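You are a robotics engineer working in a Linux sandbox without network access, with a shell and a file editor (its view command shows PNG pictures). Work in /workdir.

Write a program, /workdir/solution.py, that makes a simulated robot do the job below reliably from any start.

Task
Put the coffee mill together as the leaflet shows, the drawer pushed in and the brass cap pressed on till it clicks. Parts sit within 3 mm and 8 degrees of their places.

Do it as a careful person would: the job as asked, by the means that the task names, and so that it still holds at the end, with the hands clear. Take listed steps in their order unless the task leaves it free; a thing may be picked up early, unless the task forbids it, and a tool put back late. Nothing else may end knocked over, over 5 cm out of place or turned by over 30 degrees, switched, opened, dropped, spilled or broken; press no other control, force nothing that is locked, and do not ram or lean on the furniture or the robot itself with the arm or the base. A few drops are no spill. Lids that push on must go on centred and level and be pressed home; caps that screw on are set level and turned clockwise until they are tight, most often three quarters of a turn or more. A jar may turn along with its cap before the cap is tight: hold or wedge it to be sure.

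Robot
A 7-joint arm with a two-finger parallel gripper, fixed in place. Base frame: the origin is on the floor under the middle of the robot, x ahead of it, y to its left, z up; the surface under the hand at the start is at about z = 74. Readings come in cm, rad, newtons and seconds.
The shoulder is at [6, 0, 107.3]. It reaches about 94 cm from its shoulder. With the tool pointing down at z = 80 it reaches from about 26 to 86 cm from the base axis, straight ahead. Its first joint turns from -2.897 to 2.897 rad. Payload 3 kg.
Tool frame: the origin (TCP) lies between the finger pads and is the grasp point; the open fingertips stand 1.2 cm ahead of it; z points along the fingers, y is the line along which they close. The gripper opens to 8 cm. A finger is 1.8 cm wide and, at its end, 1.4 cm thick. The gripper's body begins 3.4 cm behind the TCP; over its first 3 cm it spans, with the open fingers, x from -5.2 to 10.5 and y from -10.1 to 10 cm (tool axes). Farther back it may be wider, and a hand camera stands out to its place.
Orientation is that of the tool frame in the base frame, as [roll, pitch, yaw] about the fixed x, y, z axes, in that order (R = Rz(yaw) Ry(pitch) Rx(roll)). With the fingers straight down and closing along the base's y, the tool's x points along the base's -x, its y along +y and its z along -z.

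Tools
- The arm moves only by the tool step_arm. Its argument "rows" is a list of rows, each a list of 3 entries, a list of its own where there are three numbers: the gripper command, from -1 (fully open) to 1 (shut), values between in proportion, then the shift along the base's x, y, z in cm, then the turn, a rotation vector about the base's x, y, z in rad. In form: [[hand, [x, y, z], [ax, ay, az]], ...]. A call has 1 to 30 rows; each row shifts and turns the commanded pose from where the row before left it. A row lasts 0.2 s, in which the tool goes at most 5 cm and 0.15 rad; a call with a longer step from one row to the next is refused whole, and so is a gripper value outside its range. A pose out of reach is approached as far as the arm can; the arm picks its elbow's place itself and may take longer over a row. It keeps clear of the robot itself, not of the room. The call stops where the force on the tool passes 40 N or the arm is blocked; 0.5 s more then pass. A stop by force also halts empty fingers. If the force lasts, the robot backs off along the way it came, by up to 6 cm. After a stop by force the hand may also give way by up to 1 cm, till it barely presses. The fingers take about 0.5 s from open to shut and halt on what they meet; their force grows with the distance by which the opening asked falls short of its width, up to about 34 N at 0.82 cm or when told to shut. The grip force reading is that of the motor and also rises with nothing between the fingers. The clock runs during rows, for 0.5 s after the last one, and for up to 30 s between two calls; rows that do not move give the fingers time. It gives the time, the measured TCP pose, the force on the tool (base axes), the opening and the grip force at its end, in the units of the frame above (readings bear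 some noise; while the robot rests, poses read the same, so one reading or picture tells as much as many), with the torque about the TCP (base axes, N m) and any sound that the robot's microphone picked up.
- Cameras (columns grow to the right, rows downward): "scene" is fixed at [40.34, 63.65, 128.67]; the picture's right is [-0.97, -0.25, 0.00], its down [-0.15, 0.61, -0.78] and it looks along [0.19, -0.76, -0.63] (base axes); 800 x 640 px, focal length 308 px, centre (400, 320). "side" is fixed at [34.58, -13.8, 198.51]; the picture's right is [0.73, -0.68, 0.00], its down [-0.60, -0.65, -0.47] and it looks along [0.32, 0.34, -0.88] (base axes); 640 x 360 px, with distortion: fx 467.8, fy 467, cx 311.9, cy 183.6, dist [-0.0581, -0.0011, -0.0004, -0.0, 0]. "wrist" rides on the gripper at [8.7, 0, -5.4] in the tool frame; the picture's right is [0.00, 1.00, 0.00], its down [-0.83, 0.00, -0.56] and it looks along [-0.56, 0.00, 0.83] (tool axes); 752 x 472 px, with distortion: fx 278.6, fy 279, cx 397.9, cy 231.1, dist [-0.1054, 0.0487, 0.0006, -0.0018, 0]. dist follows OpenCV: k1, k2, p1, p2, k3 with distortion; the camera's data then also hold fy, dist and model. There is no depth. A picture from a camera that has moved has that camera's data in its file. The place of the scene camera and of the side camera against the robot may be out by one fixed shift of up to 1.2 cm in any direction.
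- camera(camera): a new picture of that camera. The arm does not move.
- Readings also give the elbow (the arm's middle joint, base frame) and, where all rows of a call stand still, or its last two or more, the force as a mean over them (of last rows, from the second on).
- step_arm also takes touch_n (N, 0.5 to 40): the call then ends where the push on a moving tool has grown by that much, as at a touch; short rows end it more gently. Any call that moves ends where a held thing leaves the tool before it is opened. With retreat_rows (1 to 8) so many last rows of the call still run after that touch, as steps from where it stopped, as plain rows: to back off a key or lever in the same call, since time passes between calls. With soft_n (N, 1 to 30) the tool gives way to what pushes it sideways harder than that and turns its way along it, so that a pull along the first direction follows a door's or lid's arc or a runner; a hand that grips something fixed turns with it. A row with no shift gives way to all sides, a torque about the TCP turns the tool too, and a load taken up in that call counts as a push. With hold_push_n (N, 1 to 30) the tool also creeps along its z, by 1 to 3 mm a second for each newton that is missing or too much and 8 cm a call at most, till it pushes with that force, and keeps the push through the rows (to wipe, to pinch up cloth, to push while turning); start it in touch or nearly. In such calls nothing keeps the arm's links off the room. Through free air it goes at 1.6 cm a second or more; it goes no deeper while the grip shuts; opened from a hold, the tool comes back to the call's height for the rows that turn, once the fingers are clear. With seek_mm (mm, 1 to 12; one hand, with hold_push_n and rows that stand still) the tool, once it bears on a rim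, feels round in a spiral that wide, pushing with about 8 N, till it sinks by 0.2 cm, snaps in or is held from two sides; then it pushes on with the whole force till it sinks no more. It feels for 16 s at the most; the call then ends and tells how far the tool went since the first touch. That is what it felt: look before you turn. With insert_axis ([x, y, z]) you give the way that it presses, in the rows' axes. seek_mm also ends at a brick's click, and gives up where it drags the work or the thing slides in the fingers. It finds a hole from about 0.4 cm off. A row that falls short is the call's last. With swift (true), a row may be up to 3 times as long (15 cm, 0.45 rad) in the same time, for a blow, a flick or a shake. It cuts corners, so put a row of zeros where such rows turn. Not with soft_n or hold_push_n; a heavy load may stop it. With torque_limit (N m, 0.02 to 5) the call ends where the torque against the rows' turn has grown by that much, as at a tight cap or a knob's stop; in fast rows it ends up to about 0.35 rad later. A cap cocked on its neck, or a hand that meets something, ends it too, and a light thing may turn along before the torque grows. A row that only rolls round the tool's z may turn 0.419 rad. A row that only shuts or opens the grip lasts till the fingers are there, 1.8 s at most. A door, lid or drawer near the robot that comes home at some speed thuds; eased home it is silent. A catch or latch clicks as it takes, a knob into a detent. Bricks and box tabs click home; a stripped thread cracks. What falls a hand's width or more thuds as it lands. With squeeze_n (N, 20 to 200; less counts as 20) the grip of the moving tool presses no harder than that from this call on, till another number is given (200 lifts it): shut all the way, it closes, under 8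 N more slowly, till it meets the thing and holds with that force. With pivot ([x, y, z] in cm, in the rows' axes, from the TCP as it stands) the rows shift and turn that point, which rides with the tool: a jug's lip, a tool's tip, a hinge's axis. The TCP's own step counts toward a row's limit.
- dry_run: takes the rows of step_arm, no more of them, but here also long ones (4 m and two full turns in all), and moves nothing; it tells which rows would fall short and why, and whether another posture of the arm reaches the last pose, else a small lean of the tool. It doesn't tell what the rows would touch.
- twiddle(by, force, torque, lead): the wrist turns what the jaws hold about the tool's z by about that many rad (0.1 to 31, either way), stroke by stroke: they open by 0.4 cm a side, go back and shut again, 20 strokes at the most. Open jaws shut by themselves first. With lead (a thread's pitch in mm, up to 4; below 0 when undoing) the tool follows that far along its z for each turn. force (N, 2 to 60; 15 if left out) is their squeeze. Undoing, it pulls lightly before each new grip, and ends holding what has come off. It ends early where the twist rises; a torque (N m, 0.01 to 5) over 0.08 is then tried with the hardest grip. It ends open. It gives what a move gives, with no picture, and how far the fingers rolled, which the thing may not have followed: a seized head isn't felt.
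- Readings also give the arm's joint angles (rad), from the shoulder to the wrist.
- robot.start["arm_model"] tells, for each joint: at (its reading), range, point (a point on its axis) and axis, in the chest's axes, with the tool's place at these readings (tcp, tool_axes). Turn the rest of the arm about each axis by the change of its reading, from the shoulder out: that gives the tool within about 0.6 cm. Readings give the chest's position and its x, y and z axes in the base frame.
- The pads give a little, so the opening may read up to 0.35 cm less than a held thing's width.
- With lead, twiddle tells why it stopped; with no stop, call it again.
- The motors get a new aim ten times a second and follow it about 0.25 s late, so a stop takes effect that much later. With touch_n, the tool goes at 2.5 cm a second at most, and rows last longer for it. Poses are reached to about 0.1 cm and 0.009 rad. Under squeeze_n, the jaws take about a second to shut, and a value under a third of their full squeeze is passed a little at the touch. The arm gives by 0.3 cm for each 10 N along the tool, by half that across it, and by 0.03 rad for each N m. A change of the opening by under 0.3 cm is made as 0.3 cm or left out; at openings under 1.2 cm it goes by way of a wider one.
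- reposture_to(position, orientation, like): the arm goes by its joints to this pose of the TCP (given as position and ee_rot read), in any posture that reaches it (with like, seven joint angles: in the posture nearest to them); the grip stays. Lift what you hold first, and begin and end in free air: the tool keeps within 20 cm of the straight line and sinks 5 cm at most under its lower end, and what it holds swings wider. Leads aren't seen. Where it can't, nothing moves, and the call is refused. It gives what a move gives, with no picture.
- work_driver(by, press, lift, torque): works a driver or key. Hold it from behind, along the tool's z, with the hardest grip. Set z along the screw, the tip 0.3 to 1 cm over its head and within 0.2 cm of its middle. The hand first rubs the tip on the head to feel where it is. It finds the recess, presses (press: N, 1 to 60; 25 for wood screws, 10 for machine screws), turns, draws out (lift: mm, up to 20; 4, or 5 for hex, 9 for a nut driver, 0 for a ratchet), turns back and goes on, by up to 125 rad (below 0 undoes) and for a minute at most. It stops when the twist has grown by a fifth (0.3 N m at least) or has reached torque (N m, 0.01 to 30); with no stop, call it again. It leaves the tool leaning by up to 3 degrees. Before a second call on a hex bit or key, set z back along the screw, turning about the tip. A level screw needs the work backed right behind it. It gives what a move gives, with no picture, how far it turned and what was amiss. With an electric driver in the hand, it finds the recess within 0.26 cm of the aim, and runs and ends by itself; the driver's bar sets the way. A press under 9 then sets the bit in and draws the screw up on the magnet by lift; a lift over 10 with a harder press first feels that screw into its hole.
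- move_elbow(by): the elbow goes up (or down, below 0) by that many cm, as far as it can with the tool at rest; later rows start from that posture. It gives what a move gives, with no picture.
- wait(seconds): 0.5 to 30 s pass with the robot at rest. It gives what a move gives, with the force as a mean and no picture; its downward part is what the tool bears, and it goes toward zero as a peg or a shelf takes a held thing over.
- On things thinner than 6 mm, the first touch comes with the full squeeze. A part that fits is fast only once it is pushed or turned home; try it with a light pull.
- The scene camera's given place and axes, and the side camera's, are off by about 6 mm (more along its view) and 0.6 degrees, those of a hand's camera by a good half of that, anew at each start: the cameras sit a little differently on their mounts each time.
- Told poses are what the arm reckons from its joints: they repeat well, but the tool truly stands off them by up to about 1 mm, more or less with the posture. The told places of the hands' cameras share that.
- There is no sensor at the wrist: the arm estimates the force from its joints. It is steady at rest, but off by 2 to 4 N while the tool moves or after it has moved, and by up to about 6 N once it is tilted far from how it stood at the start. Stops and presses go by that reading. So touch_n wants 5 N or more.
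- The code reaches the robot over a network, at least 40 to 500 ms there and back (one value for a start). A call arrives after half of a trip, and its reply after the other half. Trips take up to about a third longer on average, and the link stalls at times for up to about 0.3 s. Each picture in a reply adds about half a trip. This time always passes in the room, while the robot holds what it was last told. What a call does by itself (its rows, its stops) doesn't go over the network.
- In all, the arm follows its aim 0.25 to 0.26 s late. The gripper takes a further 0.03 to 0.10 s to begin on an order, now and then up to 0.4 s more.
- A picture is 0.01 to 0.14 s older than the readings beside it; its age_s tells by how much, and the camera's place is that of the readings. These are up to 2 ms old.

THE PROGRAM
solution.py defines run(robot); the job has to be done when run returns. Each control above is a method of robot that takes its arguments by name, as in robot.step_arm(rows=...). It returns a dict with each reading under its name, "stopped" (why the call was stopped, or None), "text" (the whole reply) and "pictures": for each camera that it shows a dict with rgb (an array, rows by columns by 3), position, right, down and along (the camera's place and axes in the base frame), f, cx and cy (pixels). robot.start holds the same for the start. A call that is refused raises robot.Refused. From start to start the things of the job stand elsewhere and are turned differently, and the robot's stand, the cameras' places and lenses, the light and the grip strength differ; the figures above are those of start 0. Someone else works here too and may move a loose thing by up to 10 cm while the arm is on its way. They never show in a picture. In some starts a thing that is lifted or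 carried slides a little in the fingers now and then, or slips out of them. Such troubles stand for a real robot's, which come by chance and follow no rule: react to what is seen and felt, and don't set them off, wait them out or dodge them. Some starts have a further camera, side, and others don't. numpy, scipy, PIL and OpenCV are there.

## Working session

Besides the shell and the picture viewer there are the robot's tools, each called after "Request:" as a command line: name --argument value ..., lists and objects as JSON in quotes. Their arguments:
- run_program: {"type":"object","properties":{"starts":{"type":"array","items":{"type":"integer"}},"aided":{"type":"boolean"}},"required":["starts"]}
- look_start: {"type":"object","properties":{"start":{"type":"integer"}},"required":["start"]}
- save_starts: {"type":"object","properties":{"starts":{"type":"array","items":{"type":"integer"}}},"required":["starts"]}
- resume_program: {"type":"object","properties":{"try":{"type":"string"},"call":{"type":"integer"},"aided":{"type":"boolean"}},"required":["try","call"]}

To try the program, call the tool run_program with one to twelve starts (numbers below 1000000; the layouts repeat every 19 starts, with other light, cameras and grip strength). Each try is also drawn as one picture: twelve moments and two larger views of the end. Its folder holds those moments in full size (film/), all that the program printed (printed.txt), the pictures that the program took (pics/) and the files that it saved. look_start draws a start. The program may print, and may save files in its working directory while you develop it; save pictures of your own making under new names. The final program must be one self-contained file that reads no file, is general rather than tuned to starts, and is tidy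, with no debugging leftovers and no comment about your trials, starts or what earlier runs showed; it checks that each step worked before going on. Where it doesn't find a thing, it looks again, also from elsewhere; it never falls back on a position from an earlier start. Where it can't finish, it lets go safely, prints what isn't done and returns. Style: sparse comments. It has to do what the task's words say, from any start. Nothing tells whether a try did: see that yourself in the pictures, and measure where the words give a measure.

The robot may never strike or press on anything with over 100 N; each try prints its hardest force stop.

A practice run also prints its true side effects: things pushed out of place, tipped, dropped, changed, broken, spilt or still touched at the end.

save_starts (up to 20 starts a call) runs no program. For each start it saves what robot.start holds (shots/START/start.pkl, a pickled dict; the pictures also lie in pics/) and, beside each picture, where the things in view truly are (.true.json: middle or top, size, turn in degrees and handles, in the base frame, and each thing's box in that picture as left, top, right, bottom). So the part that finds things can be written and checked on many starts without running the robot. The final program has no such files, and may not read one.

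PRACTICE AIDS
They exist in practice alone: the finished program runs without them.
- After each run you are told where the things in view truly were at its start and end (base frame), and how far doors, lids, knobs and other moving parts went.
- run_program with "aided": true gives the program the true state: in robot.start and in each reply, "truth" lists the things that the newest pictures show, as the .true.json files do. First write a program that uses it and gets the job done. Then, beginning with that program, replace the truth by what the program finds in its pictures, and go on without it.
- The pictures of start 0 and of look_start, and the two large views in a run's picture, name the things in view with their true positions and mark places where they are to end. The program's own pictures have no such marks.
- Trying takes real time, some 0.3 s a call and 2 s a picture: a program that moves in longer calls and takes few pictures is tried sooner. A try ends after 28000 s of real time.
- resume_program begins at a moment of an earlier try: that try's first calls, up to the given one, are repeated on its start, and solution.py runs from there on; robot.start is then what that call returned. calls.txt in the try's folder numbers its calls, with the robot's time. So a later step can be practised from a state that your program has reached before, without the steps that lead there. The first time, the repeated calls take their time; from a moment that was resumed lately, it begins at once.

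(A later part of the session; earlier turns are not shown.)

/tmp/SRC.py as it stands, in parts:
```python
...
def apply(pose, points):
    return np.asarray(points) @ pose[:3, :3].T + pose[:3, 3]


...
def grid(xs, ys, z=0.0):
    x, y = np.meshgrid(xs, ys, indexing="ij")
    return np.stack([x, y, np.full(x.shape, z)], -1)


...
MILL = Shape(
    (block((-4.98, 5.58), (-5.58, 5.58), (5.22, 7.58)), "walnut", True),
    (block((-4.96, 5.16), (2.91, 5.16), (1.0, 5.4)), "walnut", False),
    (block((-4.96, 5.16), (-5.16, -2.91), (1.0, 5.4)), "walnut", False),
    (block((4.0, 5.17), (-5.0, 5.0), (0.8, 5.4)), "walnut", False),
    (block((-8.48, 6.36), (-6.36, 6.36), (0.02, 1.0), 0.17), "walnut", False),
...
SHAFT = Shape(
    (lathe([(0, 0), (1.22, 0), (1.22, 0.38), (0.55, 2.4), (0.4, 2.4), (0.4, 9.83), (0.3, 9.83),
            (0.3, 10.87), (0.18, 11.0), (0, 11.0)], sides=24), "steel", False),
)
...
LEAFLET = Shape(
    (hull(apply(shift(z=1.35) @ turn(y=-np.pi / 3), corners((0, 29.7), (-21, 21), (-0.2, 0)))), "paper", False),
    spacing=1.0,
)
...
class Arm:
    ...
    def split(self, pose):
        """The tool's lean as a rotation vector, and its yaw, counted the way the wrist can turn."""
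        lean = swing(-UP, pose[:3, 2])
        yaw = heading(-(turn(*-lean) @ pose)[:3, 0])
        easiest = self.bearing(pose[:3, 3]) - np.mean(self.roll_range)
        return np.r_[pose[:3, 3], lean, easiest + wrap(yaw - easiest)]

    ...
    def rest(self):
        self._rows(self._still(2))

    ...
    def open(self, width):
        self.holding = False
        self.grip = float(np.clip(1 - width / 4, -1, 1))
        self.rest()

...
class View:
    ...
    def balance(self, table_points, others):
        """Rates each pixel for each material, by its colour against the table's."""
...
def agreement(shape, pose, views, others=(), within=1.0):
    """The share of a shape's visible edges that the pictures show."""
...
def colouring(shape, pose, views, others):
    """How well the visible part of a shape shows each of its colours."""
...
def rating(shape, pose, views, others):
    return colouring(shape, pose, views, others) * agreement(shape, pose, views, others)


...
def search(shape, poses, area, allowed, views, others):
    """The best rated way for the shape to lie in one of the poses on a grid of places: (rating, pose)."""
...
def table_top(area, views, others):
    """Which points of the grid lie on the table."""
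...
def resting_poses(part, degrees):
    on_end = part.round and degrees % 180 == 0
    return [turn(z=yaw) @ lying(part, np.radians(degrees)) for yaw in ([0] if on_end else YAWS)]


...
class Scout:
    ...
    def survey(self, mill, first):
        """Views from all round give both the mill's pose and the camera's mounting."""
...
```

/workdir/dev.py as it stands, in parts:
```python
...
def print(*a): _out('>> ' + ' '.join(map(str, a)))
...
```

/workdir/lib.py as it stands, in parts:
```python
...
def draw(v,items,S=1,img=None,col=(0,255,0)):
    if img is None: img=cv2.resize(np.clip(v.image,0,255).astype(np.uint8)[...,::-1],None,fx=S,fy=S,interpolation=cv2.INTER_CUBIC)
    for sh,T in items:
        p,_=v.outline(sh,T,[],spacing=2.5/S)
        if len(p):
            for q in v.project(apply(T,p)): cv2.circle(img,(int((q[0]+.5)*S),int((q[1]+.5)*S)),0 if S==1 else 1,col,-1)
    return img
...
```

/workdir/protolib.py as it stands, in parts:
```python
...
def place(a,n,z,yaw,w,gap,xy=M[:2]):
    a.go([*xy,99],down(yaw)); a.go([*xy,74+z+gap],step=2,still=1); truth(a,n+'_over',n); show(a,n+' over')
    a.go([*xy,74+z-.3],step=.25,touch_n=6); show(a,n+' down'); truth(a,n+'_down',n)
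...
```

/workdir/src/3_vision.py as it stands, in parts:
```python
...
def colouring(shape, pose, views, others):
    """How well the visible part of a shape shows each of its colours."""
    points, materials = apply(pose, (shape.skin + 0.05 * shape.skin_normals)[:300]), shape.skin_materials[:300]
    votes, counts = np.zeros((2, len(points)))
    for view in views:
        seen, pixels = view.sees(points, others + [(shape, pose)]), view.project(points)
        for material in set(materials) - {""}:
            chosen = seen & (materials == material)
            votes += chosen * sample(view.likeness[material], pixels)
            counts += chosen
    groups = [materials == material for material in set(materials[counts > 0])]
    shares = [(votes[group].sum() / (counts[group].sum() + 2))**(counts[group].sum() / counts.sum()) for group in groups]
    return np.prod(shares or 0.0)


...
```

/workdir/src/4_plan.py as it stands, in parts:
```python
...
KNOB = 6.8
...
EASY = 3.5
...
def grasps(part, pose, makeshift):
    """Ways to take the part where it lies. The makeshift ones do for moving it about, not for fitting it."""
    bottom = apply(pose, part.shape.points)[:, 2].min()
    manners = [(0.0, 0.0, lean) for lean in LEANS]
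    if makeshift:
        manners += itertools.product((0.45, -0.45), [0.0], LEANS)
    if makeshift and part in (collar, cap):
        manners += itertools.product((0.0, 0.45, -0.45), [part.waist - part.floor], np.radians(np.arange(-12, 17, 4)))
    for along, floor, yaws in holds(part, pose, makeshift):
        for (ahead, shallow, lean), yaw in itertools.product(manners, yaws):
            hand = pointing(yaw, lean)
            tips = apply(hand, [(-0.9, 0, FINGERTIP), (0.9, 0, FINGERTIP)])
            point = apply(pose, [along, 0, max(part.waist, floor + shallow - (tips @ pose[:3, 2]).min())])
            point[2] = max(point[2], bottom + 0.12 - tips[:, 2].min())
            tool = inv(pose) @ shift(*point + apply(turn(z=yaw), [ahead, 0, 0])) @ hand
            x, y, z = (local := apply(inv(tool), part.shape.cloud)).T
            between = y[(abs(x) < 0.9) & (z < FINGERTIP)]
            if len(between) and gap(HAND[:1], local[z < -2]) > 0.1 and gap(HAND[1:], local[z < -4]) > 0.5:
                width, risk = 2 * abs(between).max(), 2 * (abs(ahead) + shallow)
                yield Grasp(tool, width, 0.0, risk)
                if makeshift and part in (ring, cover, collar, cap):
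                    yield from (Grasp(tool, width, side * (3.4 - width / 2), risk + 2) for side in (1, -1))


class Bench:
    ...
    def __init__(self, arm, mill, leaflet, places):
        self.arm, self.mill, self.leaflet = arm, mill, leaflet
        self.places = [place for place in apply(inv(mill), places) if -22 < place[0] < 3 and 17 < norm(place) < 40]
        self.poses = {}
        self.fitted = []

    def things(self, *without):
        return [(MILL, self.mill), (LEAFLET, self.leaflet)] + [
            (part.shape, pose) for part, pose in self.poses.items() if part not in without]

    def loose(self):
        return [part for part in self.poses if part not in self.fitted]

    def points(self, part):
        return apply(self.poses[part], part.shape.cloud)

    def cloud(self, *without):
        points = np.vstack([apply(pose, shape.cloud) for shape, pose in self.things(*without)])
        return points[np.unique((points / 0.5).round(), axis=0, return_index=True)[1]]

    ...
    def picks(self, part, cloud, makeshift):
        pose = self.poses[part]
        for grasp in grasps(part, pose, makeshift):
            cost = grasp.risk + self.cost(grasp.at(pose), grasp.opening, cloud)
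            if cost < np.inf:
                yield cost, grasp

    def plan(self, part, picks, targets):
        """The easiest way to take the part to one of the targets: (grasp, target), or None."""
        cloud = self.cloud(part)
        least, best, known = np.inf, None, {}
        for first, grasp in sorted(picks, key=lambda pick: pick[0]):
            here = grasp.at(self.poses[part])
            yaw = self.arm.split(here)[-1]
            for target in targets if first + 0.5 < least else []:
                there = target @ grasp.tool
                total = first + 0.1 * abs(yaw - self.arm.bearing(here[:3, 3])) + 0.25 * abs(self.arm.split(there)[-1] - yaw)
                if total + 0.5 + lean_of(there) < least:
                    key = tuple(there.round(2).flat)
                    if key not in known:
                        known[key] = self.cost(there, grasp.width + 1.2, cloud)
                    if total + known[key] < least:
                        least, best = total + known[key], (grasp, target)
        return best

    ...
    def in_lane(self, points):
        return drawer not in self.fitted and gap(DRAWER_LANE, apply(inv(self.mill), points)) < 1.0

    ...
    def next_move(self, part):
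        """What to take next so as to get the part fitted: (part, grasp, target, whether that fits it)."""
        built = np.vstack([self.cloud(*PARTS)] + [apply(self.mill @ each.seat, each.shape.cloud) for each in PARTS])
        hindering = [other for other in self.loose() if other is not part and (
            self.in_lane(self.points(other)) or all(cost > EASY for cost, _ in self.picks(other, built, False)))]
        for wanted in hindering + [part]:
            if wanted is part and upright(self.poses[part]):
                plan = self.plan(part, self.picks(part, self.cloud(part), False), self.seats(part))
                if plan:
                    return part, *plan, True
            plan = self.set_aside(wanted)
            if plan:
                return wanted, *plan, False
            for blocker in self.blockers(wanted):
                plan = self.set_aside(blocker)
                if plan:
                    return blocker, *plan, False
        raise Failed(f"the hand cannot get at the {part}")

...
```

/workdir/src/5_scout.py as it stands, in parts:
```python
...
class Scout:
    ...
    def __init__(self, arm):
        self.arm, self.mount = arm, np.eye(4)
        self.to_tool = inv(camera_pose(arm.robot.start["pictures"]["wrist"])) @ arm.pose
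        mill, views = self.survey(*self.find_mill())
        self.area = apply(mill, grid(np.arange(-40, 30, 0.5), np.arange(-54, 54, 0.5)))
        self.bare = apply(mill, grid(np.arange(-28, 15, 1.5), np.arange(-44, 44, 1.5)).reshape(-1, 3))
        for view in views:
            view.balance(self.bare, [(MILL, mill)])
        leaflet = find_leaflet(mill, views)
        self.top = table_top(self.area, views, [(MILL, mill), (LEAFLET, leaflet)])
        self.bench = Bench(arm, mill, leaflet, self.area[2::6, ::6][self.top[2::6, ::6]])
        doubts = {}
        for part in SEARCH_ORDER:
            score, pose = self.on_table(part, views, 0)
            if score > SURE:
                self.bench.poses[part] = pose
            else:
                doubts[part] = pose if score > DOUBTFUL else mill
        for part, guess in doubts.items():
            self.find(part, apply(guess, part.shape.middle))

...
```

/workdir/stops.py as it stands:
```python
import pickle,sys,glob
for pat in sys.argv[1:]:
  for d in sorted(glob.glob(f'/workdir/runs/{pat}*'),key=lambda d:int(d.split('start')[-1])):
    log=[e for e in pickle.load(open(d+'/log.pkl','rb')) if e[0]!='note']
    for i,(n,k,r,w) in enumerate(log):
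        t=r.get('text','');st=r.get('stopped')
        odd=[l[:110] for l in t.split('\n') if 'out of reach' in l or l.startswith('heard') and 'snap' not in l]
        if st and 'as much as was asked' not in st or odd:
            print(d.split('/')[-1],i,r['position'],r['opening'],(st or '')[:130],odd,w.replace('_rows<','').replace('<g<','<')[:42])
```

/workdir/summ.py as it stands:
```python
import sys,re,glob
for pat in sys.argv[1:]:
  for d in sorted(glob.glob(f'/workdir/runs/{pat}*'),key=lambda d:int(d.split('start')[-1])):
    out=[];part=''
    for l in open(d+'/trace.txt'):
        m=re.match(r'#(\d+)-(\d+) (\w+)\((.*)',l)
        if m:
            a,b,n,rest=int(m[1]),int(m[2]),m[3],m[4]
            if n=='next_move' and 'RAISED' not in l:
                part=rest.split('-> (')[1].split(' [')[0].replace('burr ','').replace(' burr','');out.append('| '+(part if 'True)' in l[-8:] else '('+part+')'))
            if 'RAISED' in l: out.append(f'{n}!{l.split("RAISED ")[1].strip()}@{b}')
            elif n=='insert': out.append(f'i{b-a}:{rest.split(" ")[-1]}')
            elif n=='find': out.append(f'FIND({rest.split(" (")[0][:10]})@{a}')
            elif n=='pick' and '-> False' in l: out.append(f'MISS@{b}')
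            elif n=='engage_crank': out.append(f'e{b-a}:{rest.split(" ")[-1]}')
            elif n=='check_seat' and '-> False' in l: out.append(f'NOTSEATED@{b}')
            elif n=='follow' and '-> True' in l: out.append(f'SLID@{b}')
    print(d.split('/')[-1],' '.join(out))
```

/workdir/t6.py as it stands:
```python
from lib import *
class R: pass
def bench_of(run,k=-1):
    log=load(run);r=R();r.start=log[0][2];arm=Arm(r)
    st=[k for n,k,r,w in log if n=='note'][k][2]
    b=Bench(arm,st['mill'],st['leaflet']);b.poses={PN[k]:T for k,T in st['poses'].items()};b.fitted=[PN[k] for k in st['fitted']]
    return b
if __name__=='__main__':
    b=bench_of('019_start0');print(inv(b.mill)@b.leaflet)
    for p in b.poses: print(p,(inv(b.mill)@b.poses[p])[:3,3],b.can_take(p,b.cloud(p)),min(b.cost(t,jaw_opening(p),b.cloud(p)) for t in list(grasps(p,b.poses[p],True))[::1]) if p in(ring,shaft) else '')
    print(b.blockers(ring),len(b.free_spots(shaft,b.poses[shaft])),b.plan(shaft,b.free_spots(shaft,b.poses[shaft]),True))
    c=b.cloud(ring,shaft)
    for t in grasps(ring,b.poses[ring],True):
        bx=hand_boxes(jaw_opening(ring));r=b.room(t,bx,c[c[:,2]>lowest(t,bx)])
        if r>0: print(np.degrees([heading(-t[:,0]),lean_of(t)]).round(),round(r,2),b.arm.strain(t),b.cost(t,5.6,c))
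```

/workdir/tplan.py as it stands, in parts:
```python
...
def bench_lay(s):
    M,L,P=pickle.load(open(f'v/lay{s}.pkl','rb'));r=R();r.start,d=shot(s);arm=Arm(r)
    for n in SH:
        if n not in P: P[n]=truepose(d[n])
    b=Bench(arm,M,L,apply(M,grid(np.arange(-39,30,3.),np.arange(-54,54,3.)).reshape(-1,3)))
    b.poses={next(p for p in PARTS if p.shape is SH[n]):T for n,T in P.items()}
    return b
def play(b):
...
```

```bash
cd /workdir && python - <<'E'
def sub(f,a,b,n=1):
    s=open(f).read(); assert s.count(a)>=1,(f,a); open(f,'w').write(s.replace(a,b,n))
sub('src/4_plan.py','if makeshift and part in (ring, cover, collar, cap):','if makeshift and (along == KNOB or part in (ring, cover, collar, cap)):')
sub('src/4_plan.py','''        pose = self.poses[part]
        picks = list(self.picks(part, self.cloud(part), True))
''','''        pose, cloud = self.poses[part], self.cloud(part)
        picks = list(self.picks(part, cloud, makeshift=not self.easy(part, cloud)))
''')
sub('src/4_plan.py','''    def plan(self, part, picks, targets):''','''    def easy(self, part, cloud):
        return any(cost < EASY for cost, _ in self.picks(part, cloud, False))

    def plan(self, part, picks, targets):''')
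sub('src/4_plan.py','''        hindering = [other for other in self.loose() if other is not part and (
            self.in_lane(self.points(other)) or all(cost > EASY for cost, _ in self.picks(other, built, False)))]
''','''        hindering = [other for other in self.loose()
                     if other is not part and (self.in_lane(self.points(other)) or not self.easy(other, built))]
''')
sub('src/4_plan.py','-22 < place[0] < 3','-25 < place[0] < 3')
E
cat > t12.py <<'E'
from tplan import *
print(play(bench_lay(4)))
b=bench_lay(14);log,M,mount,V,tr=survey(14)
area=apply(M,grid(np.arange(-40,30,.5),np.arange(-54,54,.5)))
for v in V: v.balance(area[36:-30:3,20:-20:3].reshape(-1,3),[(MILL,M)])
o=b.things(shaft);top=table_top(area,V,o[:2]);r,T=search(SHAFT,resting_poses(shaft,0),area,top,V,o);print(r,(inv(M)@T)[:3,3])
for X in (T,b.poses[shaft]): print([(round(agreement(SHAFT,X,[v],o),2),round(colouring(SHAFT,X,[v],o),2)) for v in V],rating(SHAFT,X,V,o))
vs=sorted(V,key=lambda v:-agreement(SHAFT,T,[v],o))[:2]
cv2.imwrite('v/a.png',np.hstack([draw(v,[(SHAFT,T)]) for v in vs]))
E
python t12.py
```

```text
['(cover:0>0 4s)', '(crank:-8>-8 r2.0 32s)', '(collar:8>8 r1.8 17s)', 'drawer:-8>-8', 'ring:-8>-8', 'shaft:0>0', 'hopper:52>52', 'cover:32>32', 'collar:0>0', 'crank:0>0', 'cap:16>16']
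0.5613567060715443 [ 25.457 -24.949   0.   ]
[(np.float64(0.0), np.float64(0.0)), (np.float64(0.0), np.float64(0.0)), (np.float64(0.0), np.float64(0.0)), (np.float64(0.0), np.float64(0.0)), (np.float64(0.0), np.float64(0.0)), (np.float64(0.0), np.float64(0.0)), (np.float64(0.0), np.float64(0.0)), (np.float64(0.0), np.float64(0.0)), (np.float64(0.67), np.float64(0.84))] 0.5613567060715443
[(np.float64(0.9), np.float64(0.69)), (np.float64(0.0), np.float64(0.0)), (np.float64(0.0), np.float64(0.0)), (np.float64(0.72), np.float64(0.64)), (np.float64(0.74), np.float64(0.66)), (np.float64(0.73), np.float64(0.71)), (np.float64(0.83), np.float64(0.72)), (np.float64(0.61), np.float64(0.64)), (np.float64(0.53), np.float64(0.74))] 0.5344839857835667
```

View /workdir/v/a.png

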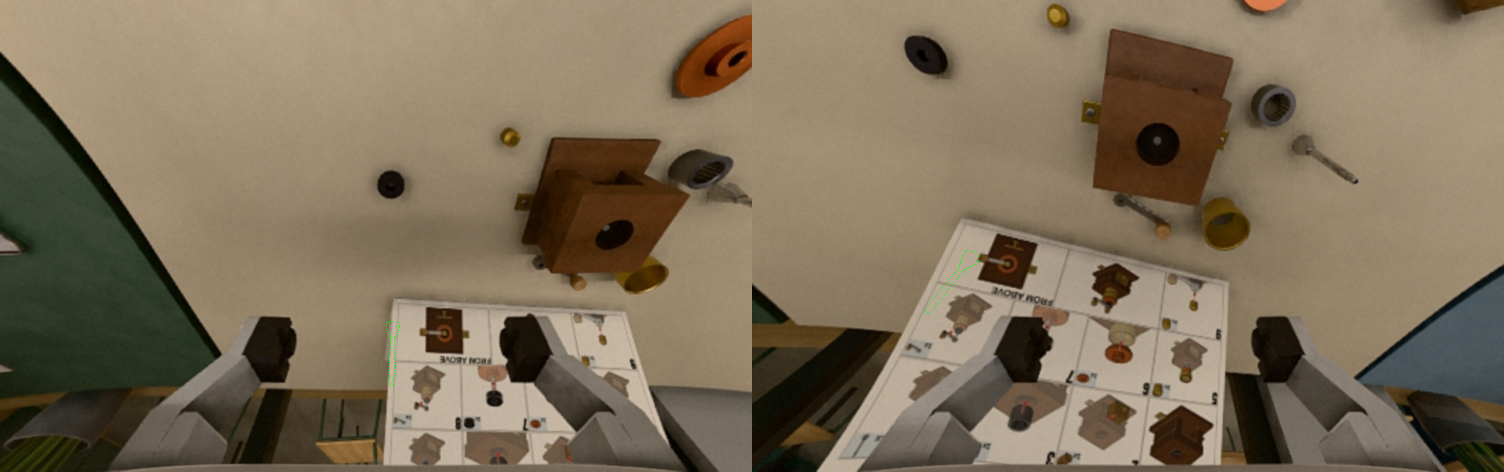

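```bash
cd /workdir && python - <<'E'
def sub(f,a,b,n=1):
    s=open(f).read(); assert s.count(a)>=1,(f,a); open(f,'w').write(s.replace(a,b,n))
sub('src/3_vision.py','''    groups = [materials == material for material in set(materials[counts > 0])]
    shares = [(votes[group].sum() / (counts[group].sum() + 2))**(counts[group].sum() / counts.sum()) for group in groups]
    return np.prod(shares or 0.0)
''','''    match = float(counts.any())
    for material in set(materials[counts > 0]):
        chosen = materials == material
        match *= (votes[chosen].mean() / (counts[chosen].mean() + 0.02 * len(views)))**(counts[chosen].sum() / counts.sum())
    return match
''')
sub('src/5_scout.py','''        self.top = table_top(self.area, views, [(MILL, mill), (LEAFLET, leaflet)])
''','''        x, y, _ = np.moveaxis(apply(inv(leaflet), self.area), -1, 0)
        self.top = table_top(self.area, views, [(MILL, mill), (LEAFLET, leaflet)]) & ((x < 1) | (abs(y) > 24))
''')
sub('summ.py',"elif n=='check_seat' and '-> False' in l: out.append(f'NOTSEATED@{b}')","elif n=='on_mill': out.append('r'+rest.split('-> (')[1].split()[0][1:])\n            elif n=='press_cap': out.append('press')")
E
sh mk.sh
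```

```text
(no output)
```

Request:
run_program --starts '[4,8,0,17]' --aided true

```text
start 4: the program ran to its end; ended at 577 s after 284 calls; force stops 0; side effects: none; picture: runs/023_start4/film.png
truly, at the start (base frame, cm): mill drawer middle [53.5, 1.3, 76.0], turned -173.0 degrees; ring burr middle [68.6, -6.9, 75.3], turned -126.0 degrees; burr shaft middle [78.3, -4.3, 79.5], turned -103.0 degrees; brass hopper middle [77.4, -52.9, 76.3], turned 104.0 degrees; copper cover middle [52.7, -22.3, 75.0], turned 150.0 degrees; black collar middle [81.7, -13.7, 74.6], turned 10.0 degrees; crank middle [81.2, -21.5, 75.5], turned -79.0 degrees; brass cap middle [64.6, -28.5, 74.9], turned -38.0 degrees
truly, at the end (base frame, cm): mill drawer middle [69.5, -19.0, 77.0], turned -90.0 degrees; ring burr middle [71.5, -19.0, 81.4], turned -129.0 degrees; burr shaft middle [78.3, -4.3, 79.5], turned -103.0 degrees; brass hopper middle [77.4, -52.9, 76.3], turned 104.0 degrees; copper cover middle [50.5, -27.9, 75.0], turned 158.0 degrees; black collar middle [71.6, 7.9, 74.6], turned 19.0 degrees; crank middle [68.7, -40.1, 75.5], turned -88.0 degrees; brass cap middle [64.6, -28.5, 74.9], turned -38.0 degrees; leaflet middle [95.2, -13.3, 87.3], turned -91.0 degrees
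solution.py:1461: UserWarning: Gimbal lock detected. Setting third angle to zero since it is not possible to uniquely determine all angles.
  if isinstance(x, (tuple, list, np.ndarray)): return '(' + ' '.join(_fmt(y) for y in x) + ')'
cover slipped out of the fingers. | drawer | et at the ring burr. Not fitted: ring burr, burr shaft, hopper, cover, collar, crank, cap. | cpu 102

start 8: the program ran to its end; ended at 475 s after 254 calls; force stops 1, the hardest at 46 N; side effects: none; picture: runs/023_start8/film.png
truly, at the start (base frame, cm): mill drawer middle [25.7, 63.8, 76.0], turned 133.0 degrees; ring burr middle [24.4, 74.7, 75.3], turned 20.0 degrees; burr shaft middle [44.5, 59.4, 79.5], turned -79.0 degrees; brass hopper middle [59.2, 38.4, 76.3], turned 48.0 degrees; copper cover middle [28.3, 36.2, 75.0], turned 146.0 degrees; black collar middle [60.4, 47.5, 74.6], turned -85.0 degrees; crank middle [75.6, 36.4, 75.5], turned -60.0 degrees; brass cap middle [55.8, 56.3, 74.9], turned -50.0 degrees
truly, at the end (base frame, cm): mill drawer middle [44.8, 46.4, 77.0], turned -45.0 degrees; ring burr middle [46.4, 47.8, 81.4], turned 15.0 degrees; burr shaft middle [46.4, 47.8, 85.6], turned -78.0 degrees; brass hopper middle [59.2, 38.4, 76.3], turned 48.0 degrees; copper cover middle [25.1, 39.2, 75.0], turned 160.0 degrees; black collar middle [60.4, 47.5, 74.6], turned -85.0 degrees; crank middle [75.6, 36.4, 75.5], turned -60.0 degrees; brass cap middle [44.2, 28.7, 74.9], turned -63.0 degrees; leaflet middle [63.8, 68.0, 87.3], turned -42.0 degrees
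drawer | ring burr | the arm was stopped on its way. Not fitted: burr shaft, hopper, cover, collar, crank, cap. | cpu 94

start 0: the program ran to its end; ended at 367 s after 198 calls; force stops 0; side effects: none; picture: runs/023_start0/film.png
truly, at the start (base frame, cm): mill drawer middle [40.7, 29.1, 76.0], turned 161.0 degrees; ring burr middle [66.8, 40.8, 75.3], turned 75.0 degrees; burr shaft middle [62.8, 45.7, 79.5], turned -38.0 degrees; brass hopper middle [85.6, 27.4, 76.3], turned -67.0 degrees; copper cover middle [61.4, 13.3, 75.0], turned 5.0 degrees; black collar middle [75.8, 19.5, 74.6], turned 61.0 degrees; crank middle [85.8, 1.8, 75.5], turned -67.0 degrees; brass cap middle [52.2, 19.8, 74.9], turned -28.0 degrees
truly, at the end (base frame, cm): mill drawer middle [59.1, 32.1, 77.0], turned -45.0 degrees; ring burr middle [60.4, 33.6, 81.4], turned 74.0 degrees; burr shaft middle [60.4, 33.6, 85.6], turned -27.0 degrees; brass hopper middle [85.6, 27.4, 76.3], turned -67.0 degrees; copper cover middle [61.4, 13.3, 75.0], turned 5.0 degrees; black collar middle [75.8, 19.5, 74.6], turned 61.0 degrees; crank middle [85.8, 1.8, 75.5], turned -67.0 degrees; brass cap middle [49.9, 10.3, 74.9], turned -14.0 degrees; leaflet middle [75.8, 57.5, 87.3], turned -34.0 degrees
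drawer | ring burr | d cannot get at the burr shaft. Not fitted: burr shaft, hopper, cover, collar, crank, cap. | cpu 61

start 17: the program ran to its end; ended at 586 s after 325 calls; force stops 0; side effects: none; picture: runs/023_start17/film.png
truly, at the start (base frame, cm): mill drawer middle [45.4, 19.8, 76.0], turned -156.0 degrees; ring burr middle [44.0, -4.4, 75.3], turned 66.0 degrees; burr shaft middle [65.4, 7.7, 79.5], turned -89.0 degrees; brass hopper middle [71.4, -29.9, 76.3], turned -42.0 degrees; copper cover middle [50.7, 3.0, 75.0], turned 93.0 degrees; black collar middle [38.5, -16.1, 74.6], turned -141.0 degrees; crank middle [58.1, -22.5, 75.5], turned 134.0 degrees; brass cap middle [77.1, -12.6, 74.9], turned -128.0 degrees
truly, at the end (base frame, cm): mill drawer middle [59.5, -8.9, 77.0], turned -90.0 degrees; ring burr middle [61.5, -9.0, 81.4], turned 82.0 degrees; burr shaft middle [65.4, 7.7, 79.5], turned -89.0 degrees; brass hopper middle [71.4, -29.9, 76.3], turned -42.0 degrees; copper cover middle [50.7, 3.0, 75.0], turned 93.0 degrees; black collar middle [38.5, -16.1, 74.6], turned -141.0 degrees; crank middle [58.1, -22.5, 75.5], turned 134.0 degrees; brass cap middle [51.1, -27.2, 74.9], turned 48.0 degrees; leaflet middle [93.2, -0.5, 87.3], turned -97.0 degrees
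solution.py:1461: UserWarning: Gimbal lock detected. Setting third angle to zero since it is not possible to uniquely determine all angles.
  if isinstance(x, (tuple, list, np.ndarray)): return '(' + ' '.join(_fmt(y) for y in x) + ')'
ring burr slipped out of the fingers. | cap slipped out of the fingers. | drawer | ring burr slipped out of the fingers. | et at the ring burr. Not fitted: ring burr, burr shaft, hopper, cover, collar, crank, cap. | cpu 84
```

```bash
cd /workdir && python summ.py 023; grep -h "on_mill" runs/023_*/trace.txt | cut -c1-220 | sed 's/(\[[^]]*\])//'; python stops.py 023
```

```text
023_start0 | (cap) | drawer i6:-0.11 r.55 | (shaft) | ring i5:0.02 r.24 | shaft i5:0.17 r.15 r.15 r.40 FIND(burr shaft)@148 | (shaft) r.37 r.22 FIND(burr shaft)@175 MISS@196 next_move!Failed('the hand cannot get at the burr shaft')@196 assemble!Failed('the hand cannot get at the burr shaft')@196
023_start4 FIND(cap)@22 | (cover) FIND(cover)@55 MISS@75 | (cover) put_down!Dropped()@87 FIND(cover)@88 | (crank) SLID@123 | (collar) SLID@141 | (cover) | drawer i5:-0.22 r.53 | ring i5:0.04 r.11 r.16 r.10 r.22 r.14 FIND(ring burr)@223 next_move!Failed('the hand cannot get at the ring burr')@282 assemble!Failed('the hand cannot get at the ring burr')@282
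023_start8 | (cover) | (cap) | drawer r.10 r.07 FIND(drawer)@61 MISS@82 | drawer i6:-0.13 r.62 | ring i3:-0.03 r.25 | shaft i5:0.05 r.11 r.14 r.22 r.33 r.26 FIND(burr shaft)@173 r.13 r.28 find!Failed('the arm was stopped on its way')@252 assemble!Failed('the arm was stopped on its way')@252
023_start17 | (ring) put_down!Dropped()@34 FIND(ring burr)@35 | (cap) put_down!Dropped()@70 FIND(cap)@71 | (ring) | drawer SLID@130 i6:-0.30 r.57 | ring r.00 r.04 FIND(ring burr)@157 | ring i5:0.00 r.15 r.13 r.16 r.22 r.12 FIND(ring burr)@207 | (ring) r.30 r.14 FIND(ring burr)@269 r.38 r.12 FIND(ring burr)@302 MISS@323 next_move!Failed('the hand cannot get at the ring burr')@323 assemble!Failed('the hand cannot get at the ring burr')@323
#76-76 on_mill(drawer (V V) ) -> (0.55 [56.92 29.91 74.98|-0.4 -0.0 45.1]) rel [0.01 -0.12 0.02|-0.4 -0.0 0.0] agr 0.76
#120-120 on_mill(ring burr (V V) ) -> (0.24 [60.37 33.58 80.13|0.0 0.0 45.0]) rel [-0.05 0.08 0.06|0.0 0.0 -0.0] agr 0.83
#148-148 on_mill(burr shaft (V V) ) -> (0.15 [60.44 33.61 80.14|0.0 0.0 45.0]) rel [0.01 0.02 0.06|0.0 0.0 -0.0] agr 0.63
#158-158 on_mill(burr shaft (V V V) ..) -> (0.15 [60.45 33.61 80.14|0.0 0.0 45.0]) rel [0.02 0.02 0.05|0.0 0.0 -0.0] agr 0.65
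#169-169 on_mill(burr shaft (V V V) ..) -> (0.40 [60.50 33.59 80.10|0.0 0.0 45.0]) rel [0.04 -0.03 0.02|0.0 0.0 -0.0] agr 0.86
#184-184 on_mill(burr shaft (V V V) ..) -> (0.37 [60.41 33.57 81.58|0.0 0.0 45.0]) rel [-0.03 0.02 1.50|0.0 0.0 -0.0] agr 0.76
#196-196 on_mill(burr shaft (V V V) ..) -> (0.22 [60.43 33.60 80.13|0.0 0.0 45.0]) rel [-0.01 0.03 0.05|0.0 0.0 -0.0] agr 0.75
#144-144 on_mill(drawer (V V) ) -> (0.57 [56.41 -8.89 75.03|0.1 -0.2 0.0]) rel [0.03 0.08 0.04|0.1 -0.2 0.1] agr 0.79
#167-167 on_mill(ring burr (V V V) ([61.48 -8.98 80.09|0.0 0.0 -0.1] [61.48 -8.98 80.59|0.0 0.0 -0.1] [61.48 -8.98 81.09|0.0 0.0 -0.1] [61.48 -8.98 81.59|0.0 0.0 -0.1])) -> (0.00 [61.44 -9.01 81.54|0.0 0.0 -0.1]) rel [-0
#178-178 on_mill(ring burr (V V V) ([61.48 -8.98 80.09|0.0 0.0 -0.1] [61.48 -8.98 80.59|0.0 0.0 -0.1] [61.48 -8.98 81.09|0.0 0.0 -0.1] [61.48 -8.98 81.59|0.0 0.0 -0.1])) -> (0.04 [61.46 -8.92 81.59|0.0 0.0 -0.1]) rel [-0
#207-207 on_mill(ring burr (V V) ) -> (0.15 [61.51 -8.96 80.14|0.0 0.0 -0.0]) rel [0.01 0.03 0.03|0.0 0.0 0.0] agr 0.91
#217-217 on_mill(ring burr (V V V) ([61.50 -8.98 80.11|0.0 0.0 -0.0] [61.50 -8.98 80.61|0.0 0.0 -0.0] [61.50 -8.98 81.11|0.0 0.0 -0.0] [61.50 -8.98 81.61|0.0 0.0 -0.0])) -> (0.13 [61.49 -8.94 80.11|0.0 0.0 -0.0]) rel [-0
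#228-228 on_mill(ring burr (V V V) ([61.50 -8.98 80.11|0.0 0.0 -0.0] [61.50 -8.98 80.61|0.0 0.0 -0.0] [61.50 -8.98 81.11|0.0 0.0 -0.0] [61.50 -8.98 81.61|0.0 0.0 -0.0])) -> (0.16 [61.47 -8.89 80.20|0.0 0.0 -0.0]) rel [-0
#254-254 on_mill(ring burr .. ([61.50 -8.98 80.11|0.0 0.0 -0.0] [61.50 -8.98 80.61|0.0 0.0 -0.0] [61.50 -8.98 81.11|0.0 0.0 -0.0] [61.50 -8.98 81.61|0.0 0.0 -0.0])) -> (0.22 [61.49 -8.93 80.09|0.0 0.0 -0.0]) rel [-0.00 0
#265-265 on_mill(ring burr (V V V) ([61.50 -8.98 80.11|0.0 0.0 -0.0] [61.50 -8.98 80.61|0.0 0.0 -0.0] [61.50 -8.98 81.11|0.0 0.0 -0.0] [61.50 -8.98 81.61|0.0 0.0 -0.0])) -> (0.12 [61.50 -8.94 80.07|0.0 0.0 -0.0]) rel [0.
#279-279 on_mill(ring burr (V V V) ([61.50 -8.98 80.11|0.0 0.0 -0.0] [61.50 -8.98 80.61|0.0 0.0 -0.0] [61.50 -8.98 81.11|0.0 0.0 -0.0] [61.50 -8.98 81.61|0.0 0.0 -0.0])) -> (0.30 [61.48 -8.93 80.12|0.0 0.0 -0.0]) rel [-0
#290-290 on_mill(ring burr (V V V) ([61.50 -8.98 80.11|0.0 0.0 -0.0] [61.50 -8.98 80.61|0.0 0.0 -0.0] [61.50 -8.98 81.11|0.0 0.0 -0.0] [61.50 -8.98 81.61|0.0 0.0 -0.0])) -> (0.14 [61.49 -8.95 80.09|0.0 0.0 -0.0]) rel [-0
#312-312 on_mill(ring burr (V V V) ([61.50 -8.98 80.11|0.0 0.0 -0.0] [61.50 -8.98 80.61|0.0 0.0 -0.0] [61.50 -8.98 81.11|0.0 0.0 -0.0] [61.50 -8.98 81.61|0.0 0.0 -0.0])) -> (0.38 [61.49 -8.94 80.10|0.0 0.0 -0.0]) rel [-0
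#323-323 on_mill(ring burr (V V V) ([61.50 -8.98 80.11|0.0 0.0 -0.0] [61.50 -8.98 80.61|0.0 0.0 -0.0] [61.50 -8.98 81.11|0.0 0.0 -0.0] [61.50 -8.98 81.61|0.0 0.0 -0.0])) -> (0.12 [61.49 -8.94 80.08|0.0 0.0 -0.0]) rel [-0
#196-196 on_mill(drawer (V V) ) -> (0.53 [66.48 -19.05 74.99|-0.1 -0.2 -0.3]) rel [0.05 0.01 -0.03|-0.1 -0.2 -0.1] agr 0.74
#223-223 on_mill(ring burr (V V) ) -> (0.11 [71.48 -19.09 80.11|0.0 0.0 -0.2]) rel [-0.05 0.02 0.03|0.0 0.0 0.0] agr 0.82
#233-233 on_mill(ring burr (V V V) ([71.53 -19.11 80.09|0.0 0.0 -0.2] [71.53 -19.11 80.59|0.0 0.0 -0.2] [71.53 -19.11 81.09|0.0 0.0 -0.2] [71.53 -19.11 81.59|0.0 0.0 -0.2])) -> (0.16 [71.47 -19.06 80.10|0.0 0.0 -0.2]) re
#245-245 on_mill(ring burr (V V V) ([71.53 -19.11 80.09|0.0 0.0 -0.2] [71.53 -19.11 80.59|0.0 0.0 -0.2] [71.53 -19.11 81.09|0.0 0.0 -0.2] [71.53 -19.11 81.59|0.0 0.0 -0.2])) -> (0.10 [71.53 -19.03 81.65|0.0 0.0 -0.2]) re
#270-270 on_mill(ring burr .. ([71.53 -19.11 80.09|0.0 0.0 -0.2] [71.53 -19.11 80.59|0.0 0.0 -0.2] [71.53 -19.11 81.09|0.0 0.0 -0.2] [71.53 -19.11 81.59|0.0 0.0 -0.2])) -> (0.22 [71.48 -19.05 80.12|0.0 0.0 -0.2]) rel [-0
#282-282 on_mill(ring burr (V V V) ([71.53 -19.11 80.09|0.0 0.0 -0.2] [71.53 -19.11 80.59|0.0 0.0 -0.2] [71.53 -19.11 81.09|0.0 0.0 -0.2] [71.53 -19.11 81.59|0.0 0.0 -0.2])) -> (0.14 [71.48 -19.09 80.08|0.0 0.0 -0.2]) re
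#70-70 on_mill(drawer (V V V) ..) -> (0.10 [42.82 44.22 75.00|0.0 0.2 45.2]) rel [0.12 0.01 0.01|0.0 0.2 0.3] agr 0.25
#82-82 on_mill(drawer (V V V) ..) -> (0.07 [42.92 44.15 74.99|0.1 0.0 47.5]) rel [0.14 -0.10 0.00|0.1 0.0 2.6] agr 0.28
#119-119 on_mill(drawer (V V) ) -> (0.62 [42.72 44.22 74.95|-0.1 -0.2 44.9]) rel [0.05 0.10 -0.01|-0.1 -0.2 -0.1] agr 0.82
#145-145 on_mill(ring burr (V V) ) -> (0.25 [46.40 47.74 80.13|0.0 0.0 45.0]) rel [0.04 -0.04 0.02|0.0 0.0 0.0] agr 0.81
#173-173 on_mill(burr shaft (V V) ) -> (0.11 [46.30 47.66 80.13|0.0 0.0 45.0]) rel [-0.08 -0.01 0.03|0.0 0.0 -0.0] agr 0.73
#182-182 on_mill(burr shaft (V V V) ..) -> (0.14 [46.30 47.70 80.10|0.0 0.0 45.0]) rel [-0.05 0.02 0.00|0.0 0.0 -0.0] agr 0.69
#193-193 on_mill(burr shaft (V V V) ..) -> (0.22 [46.35 47.71 80.10|0.0 0.0 45.0]) rel [-0.01 -0.00 -0.00|0.0 0.0 -0.0] agr 0.74
#219-219 on_mill(burr shaft .. ..) -> (0.33 [46.42 47.73 80.13|0.0 0.0 45.0]) rel [0.06 -0.04 0.03|0.0 0.0 -0.0] agr 0.83
#230-230 on_mill(burr shaft (V V V) ..) -> (0.26 [46.43 47.75 80.11|0.0 0.0 45.0]) rel [0.08 -0.04 0.01|0.0 0.0 -0.0] agr 0.77
#239-239 on_mill(burr shaft (V V V) ..) -> (0.13 [46.43 47.73 80.12|0.0 0.0 45.0]) rel [0.07 -0.05 0.02|0.0 0.0 -0.0] agr 0.66
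#250-250 on_mill(burr shaft (V V V) ..) -> (0.28 [46.44 47.74 81.05|0.0 0.0 45.0]) rel [0.08 -0.05 0.94|0.0 0.0 -0.0] agr 0.78
023_start0 52 [50.72, 24.06, 79.83] 5.53  ['out of reach, approached as far as the arm can: row 1'] raise_elbow<travel<go<carry<fit_drawer<han
023_start0 171 [65.21, 21.74, 89.06] 7.99  ['out of reach, approached as far as the arm can: row 1'] raise_elbow<travel<go<pick<handle<install<
023_start0 173 [66.07, -4.67, 83.47] 7.99  ['out of reach, approached as far as the arm can: row 1'] raise_elbow<travel<go<pick<handle<install<
023_start4 87 [50.55, -27.95, 78.41] 0.0 stopped in row 8: the held thing left the tool; the commanded pose is now the measured one [] move<travel<go<carry<put_down<handle<insta
023_start4 272 [71.49, -19.04, 87.06] 8.02  ['out of reach, approached as far as the arm can: row 1'] raise_elbow<travel<go<look_from<find<inspe
023_start8 72 [18.71, 63.34, 87.01] 8.01  ['out of reach, approached as far as the arm can: row 1'] raise_elbow<travel<go<look_from<find<check
023_start8 252 [37.81, 51.42, 90.36] 8.01 stopped in row 2: the force on the tool passed its limit at 46 N (the readings are from after the stop); the commanded pose is now [] move<travel<go<look_from<find<install<asse
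023_start17 34 [40.45, -2.99, 78.75] 0.0 stopped in row 4: the held thing left the tool; the commanded pose is now the measured one [] move<travel<go<carry<put_down<handle<insta
023_start17 70 [55.49, -32.94, 78.56] 0.0 stopped in row 7: the held thing left the tool; the commanded pose is now the measured one [] move<travel<go<carry<put_down<handle<insta
023_start17 156 [46.84, -4.85, 80.23] 0.0 stopped in row 5: the held thing left the tool; the commanded pose is now the measured one [] move<travel<go<carry<stack<handle<install<
```

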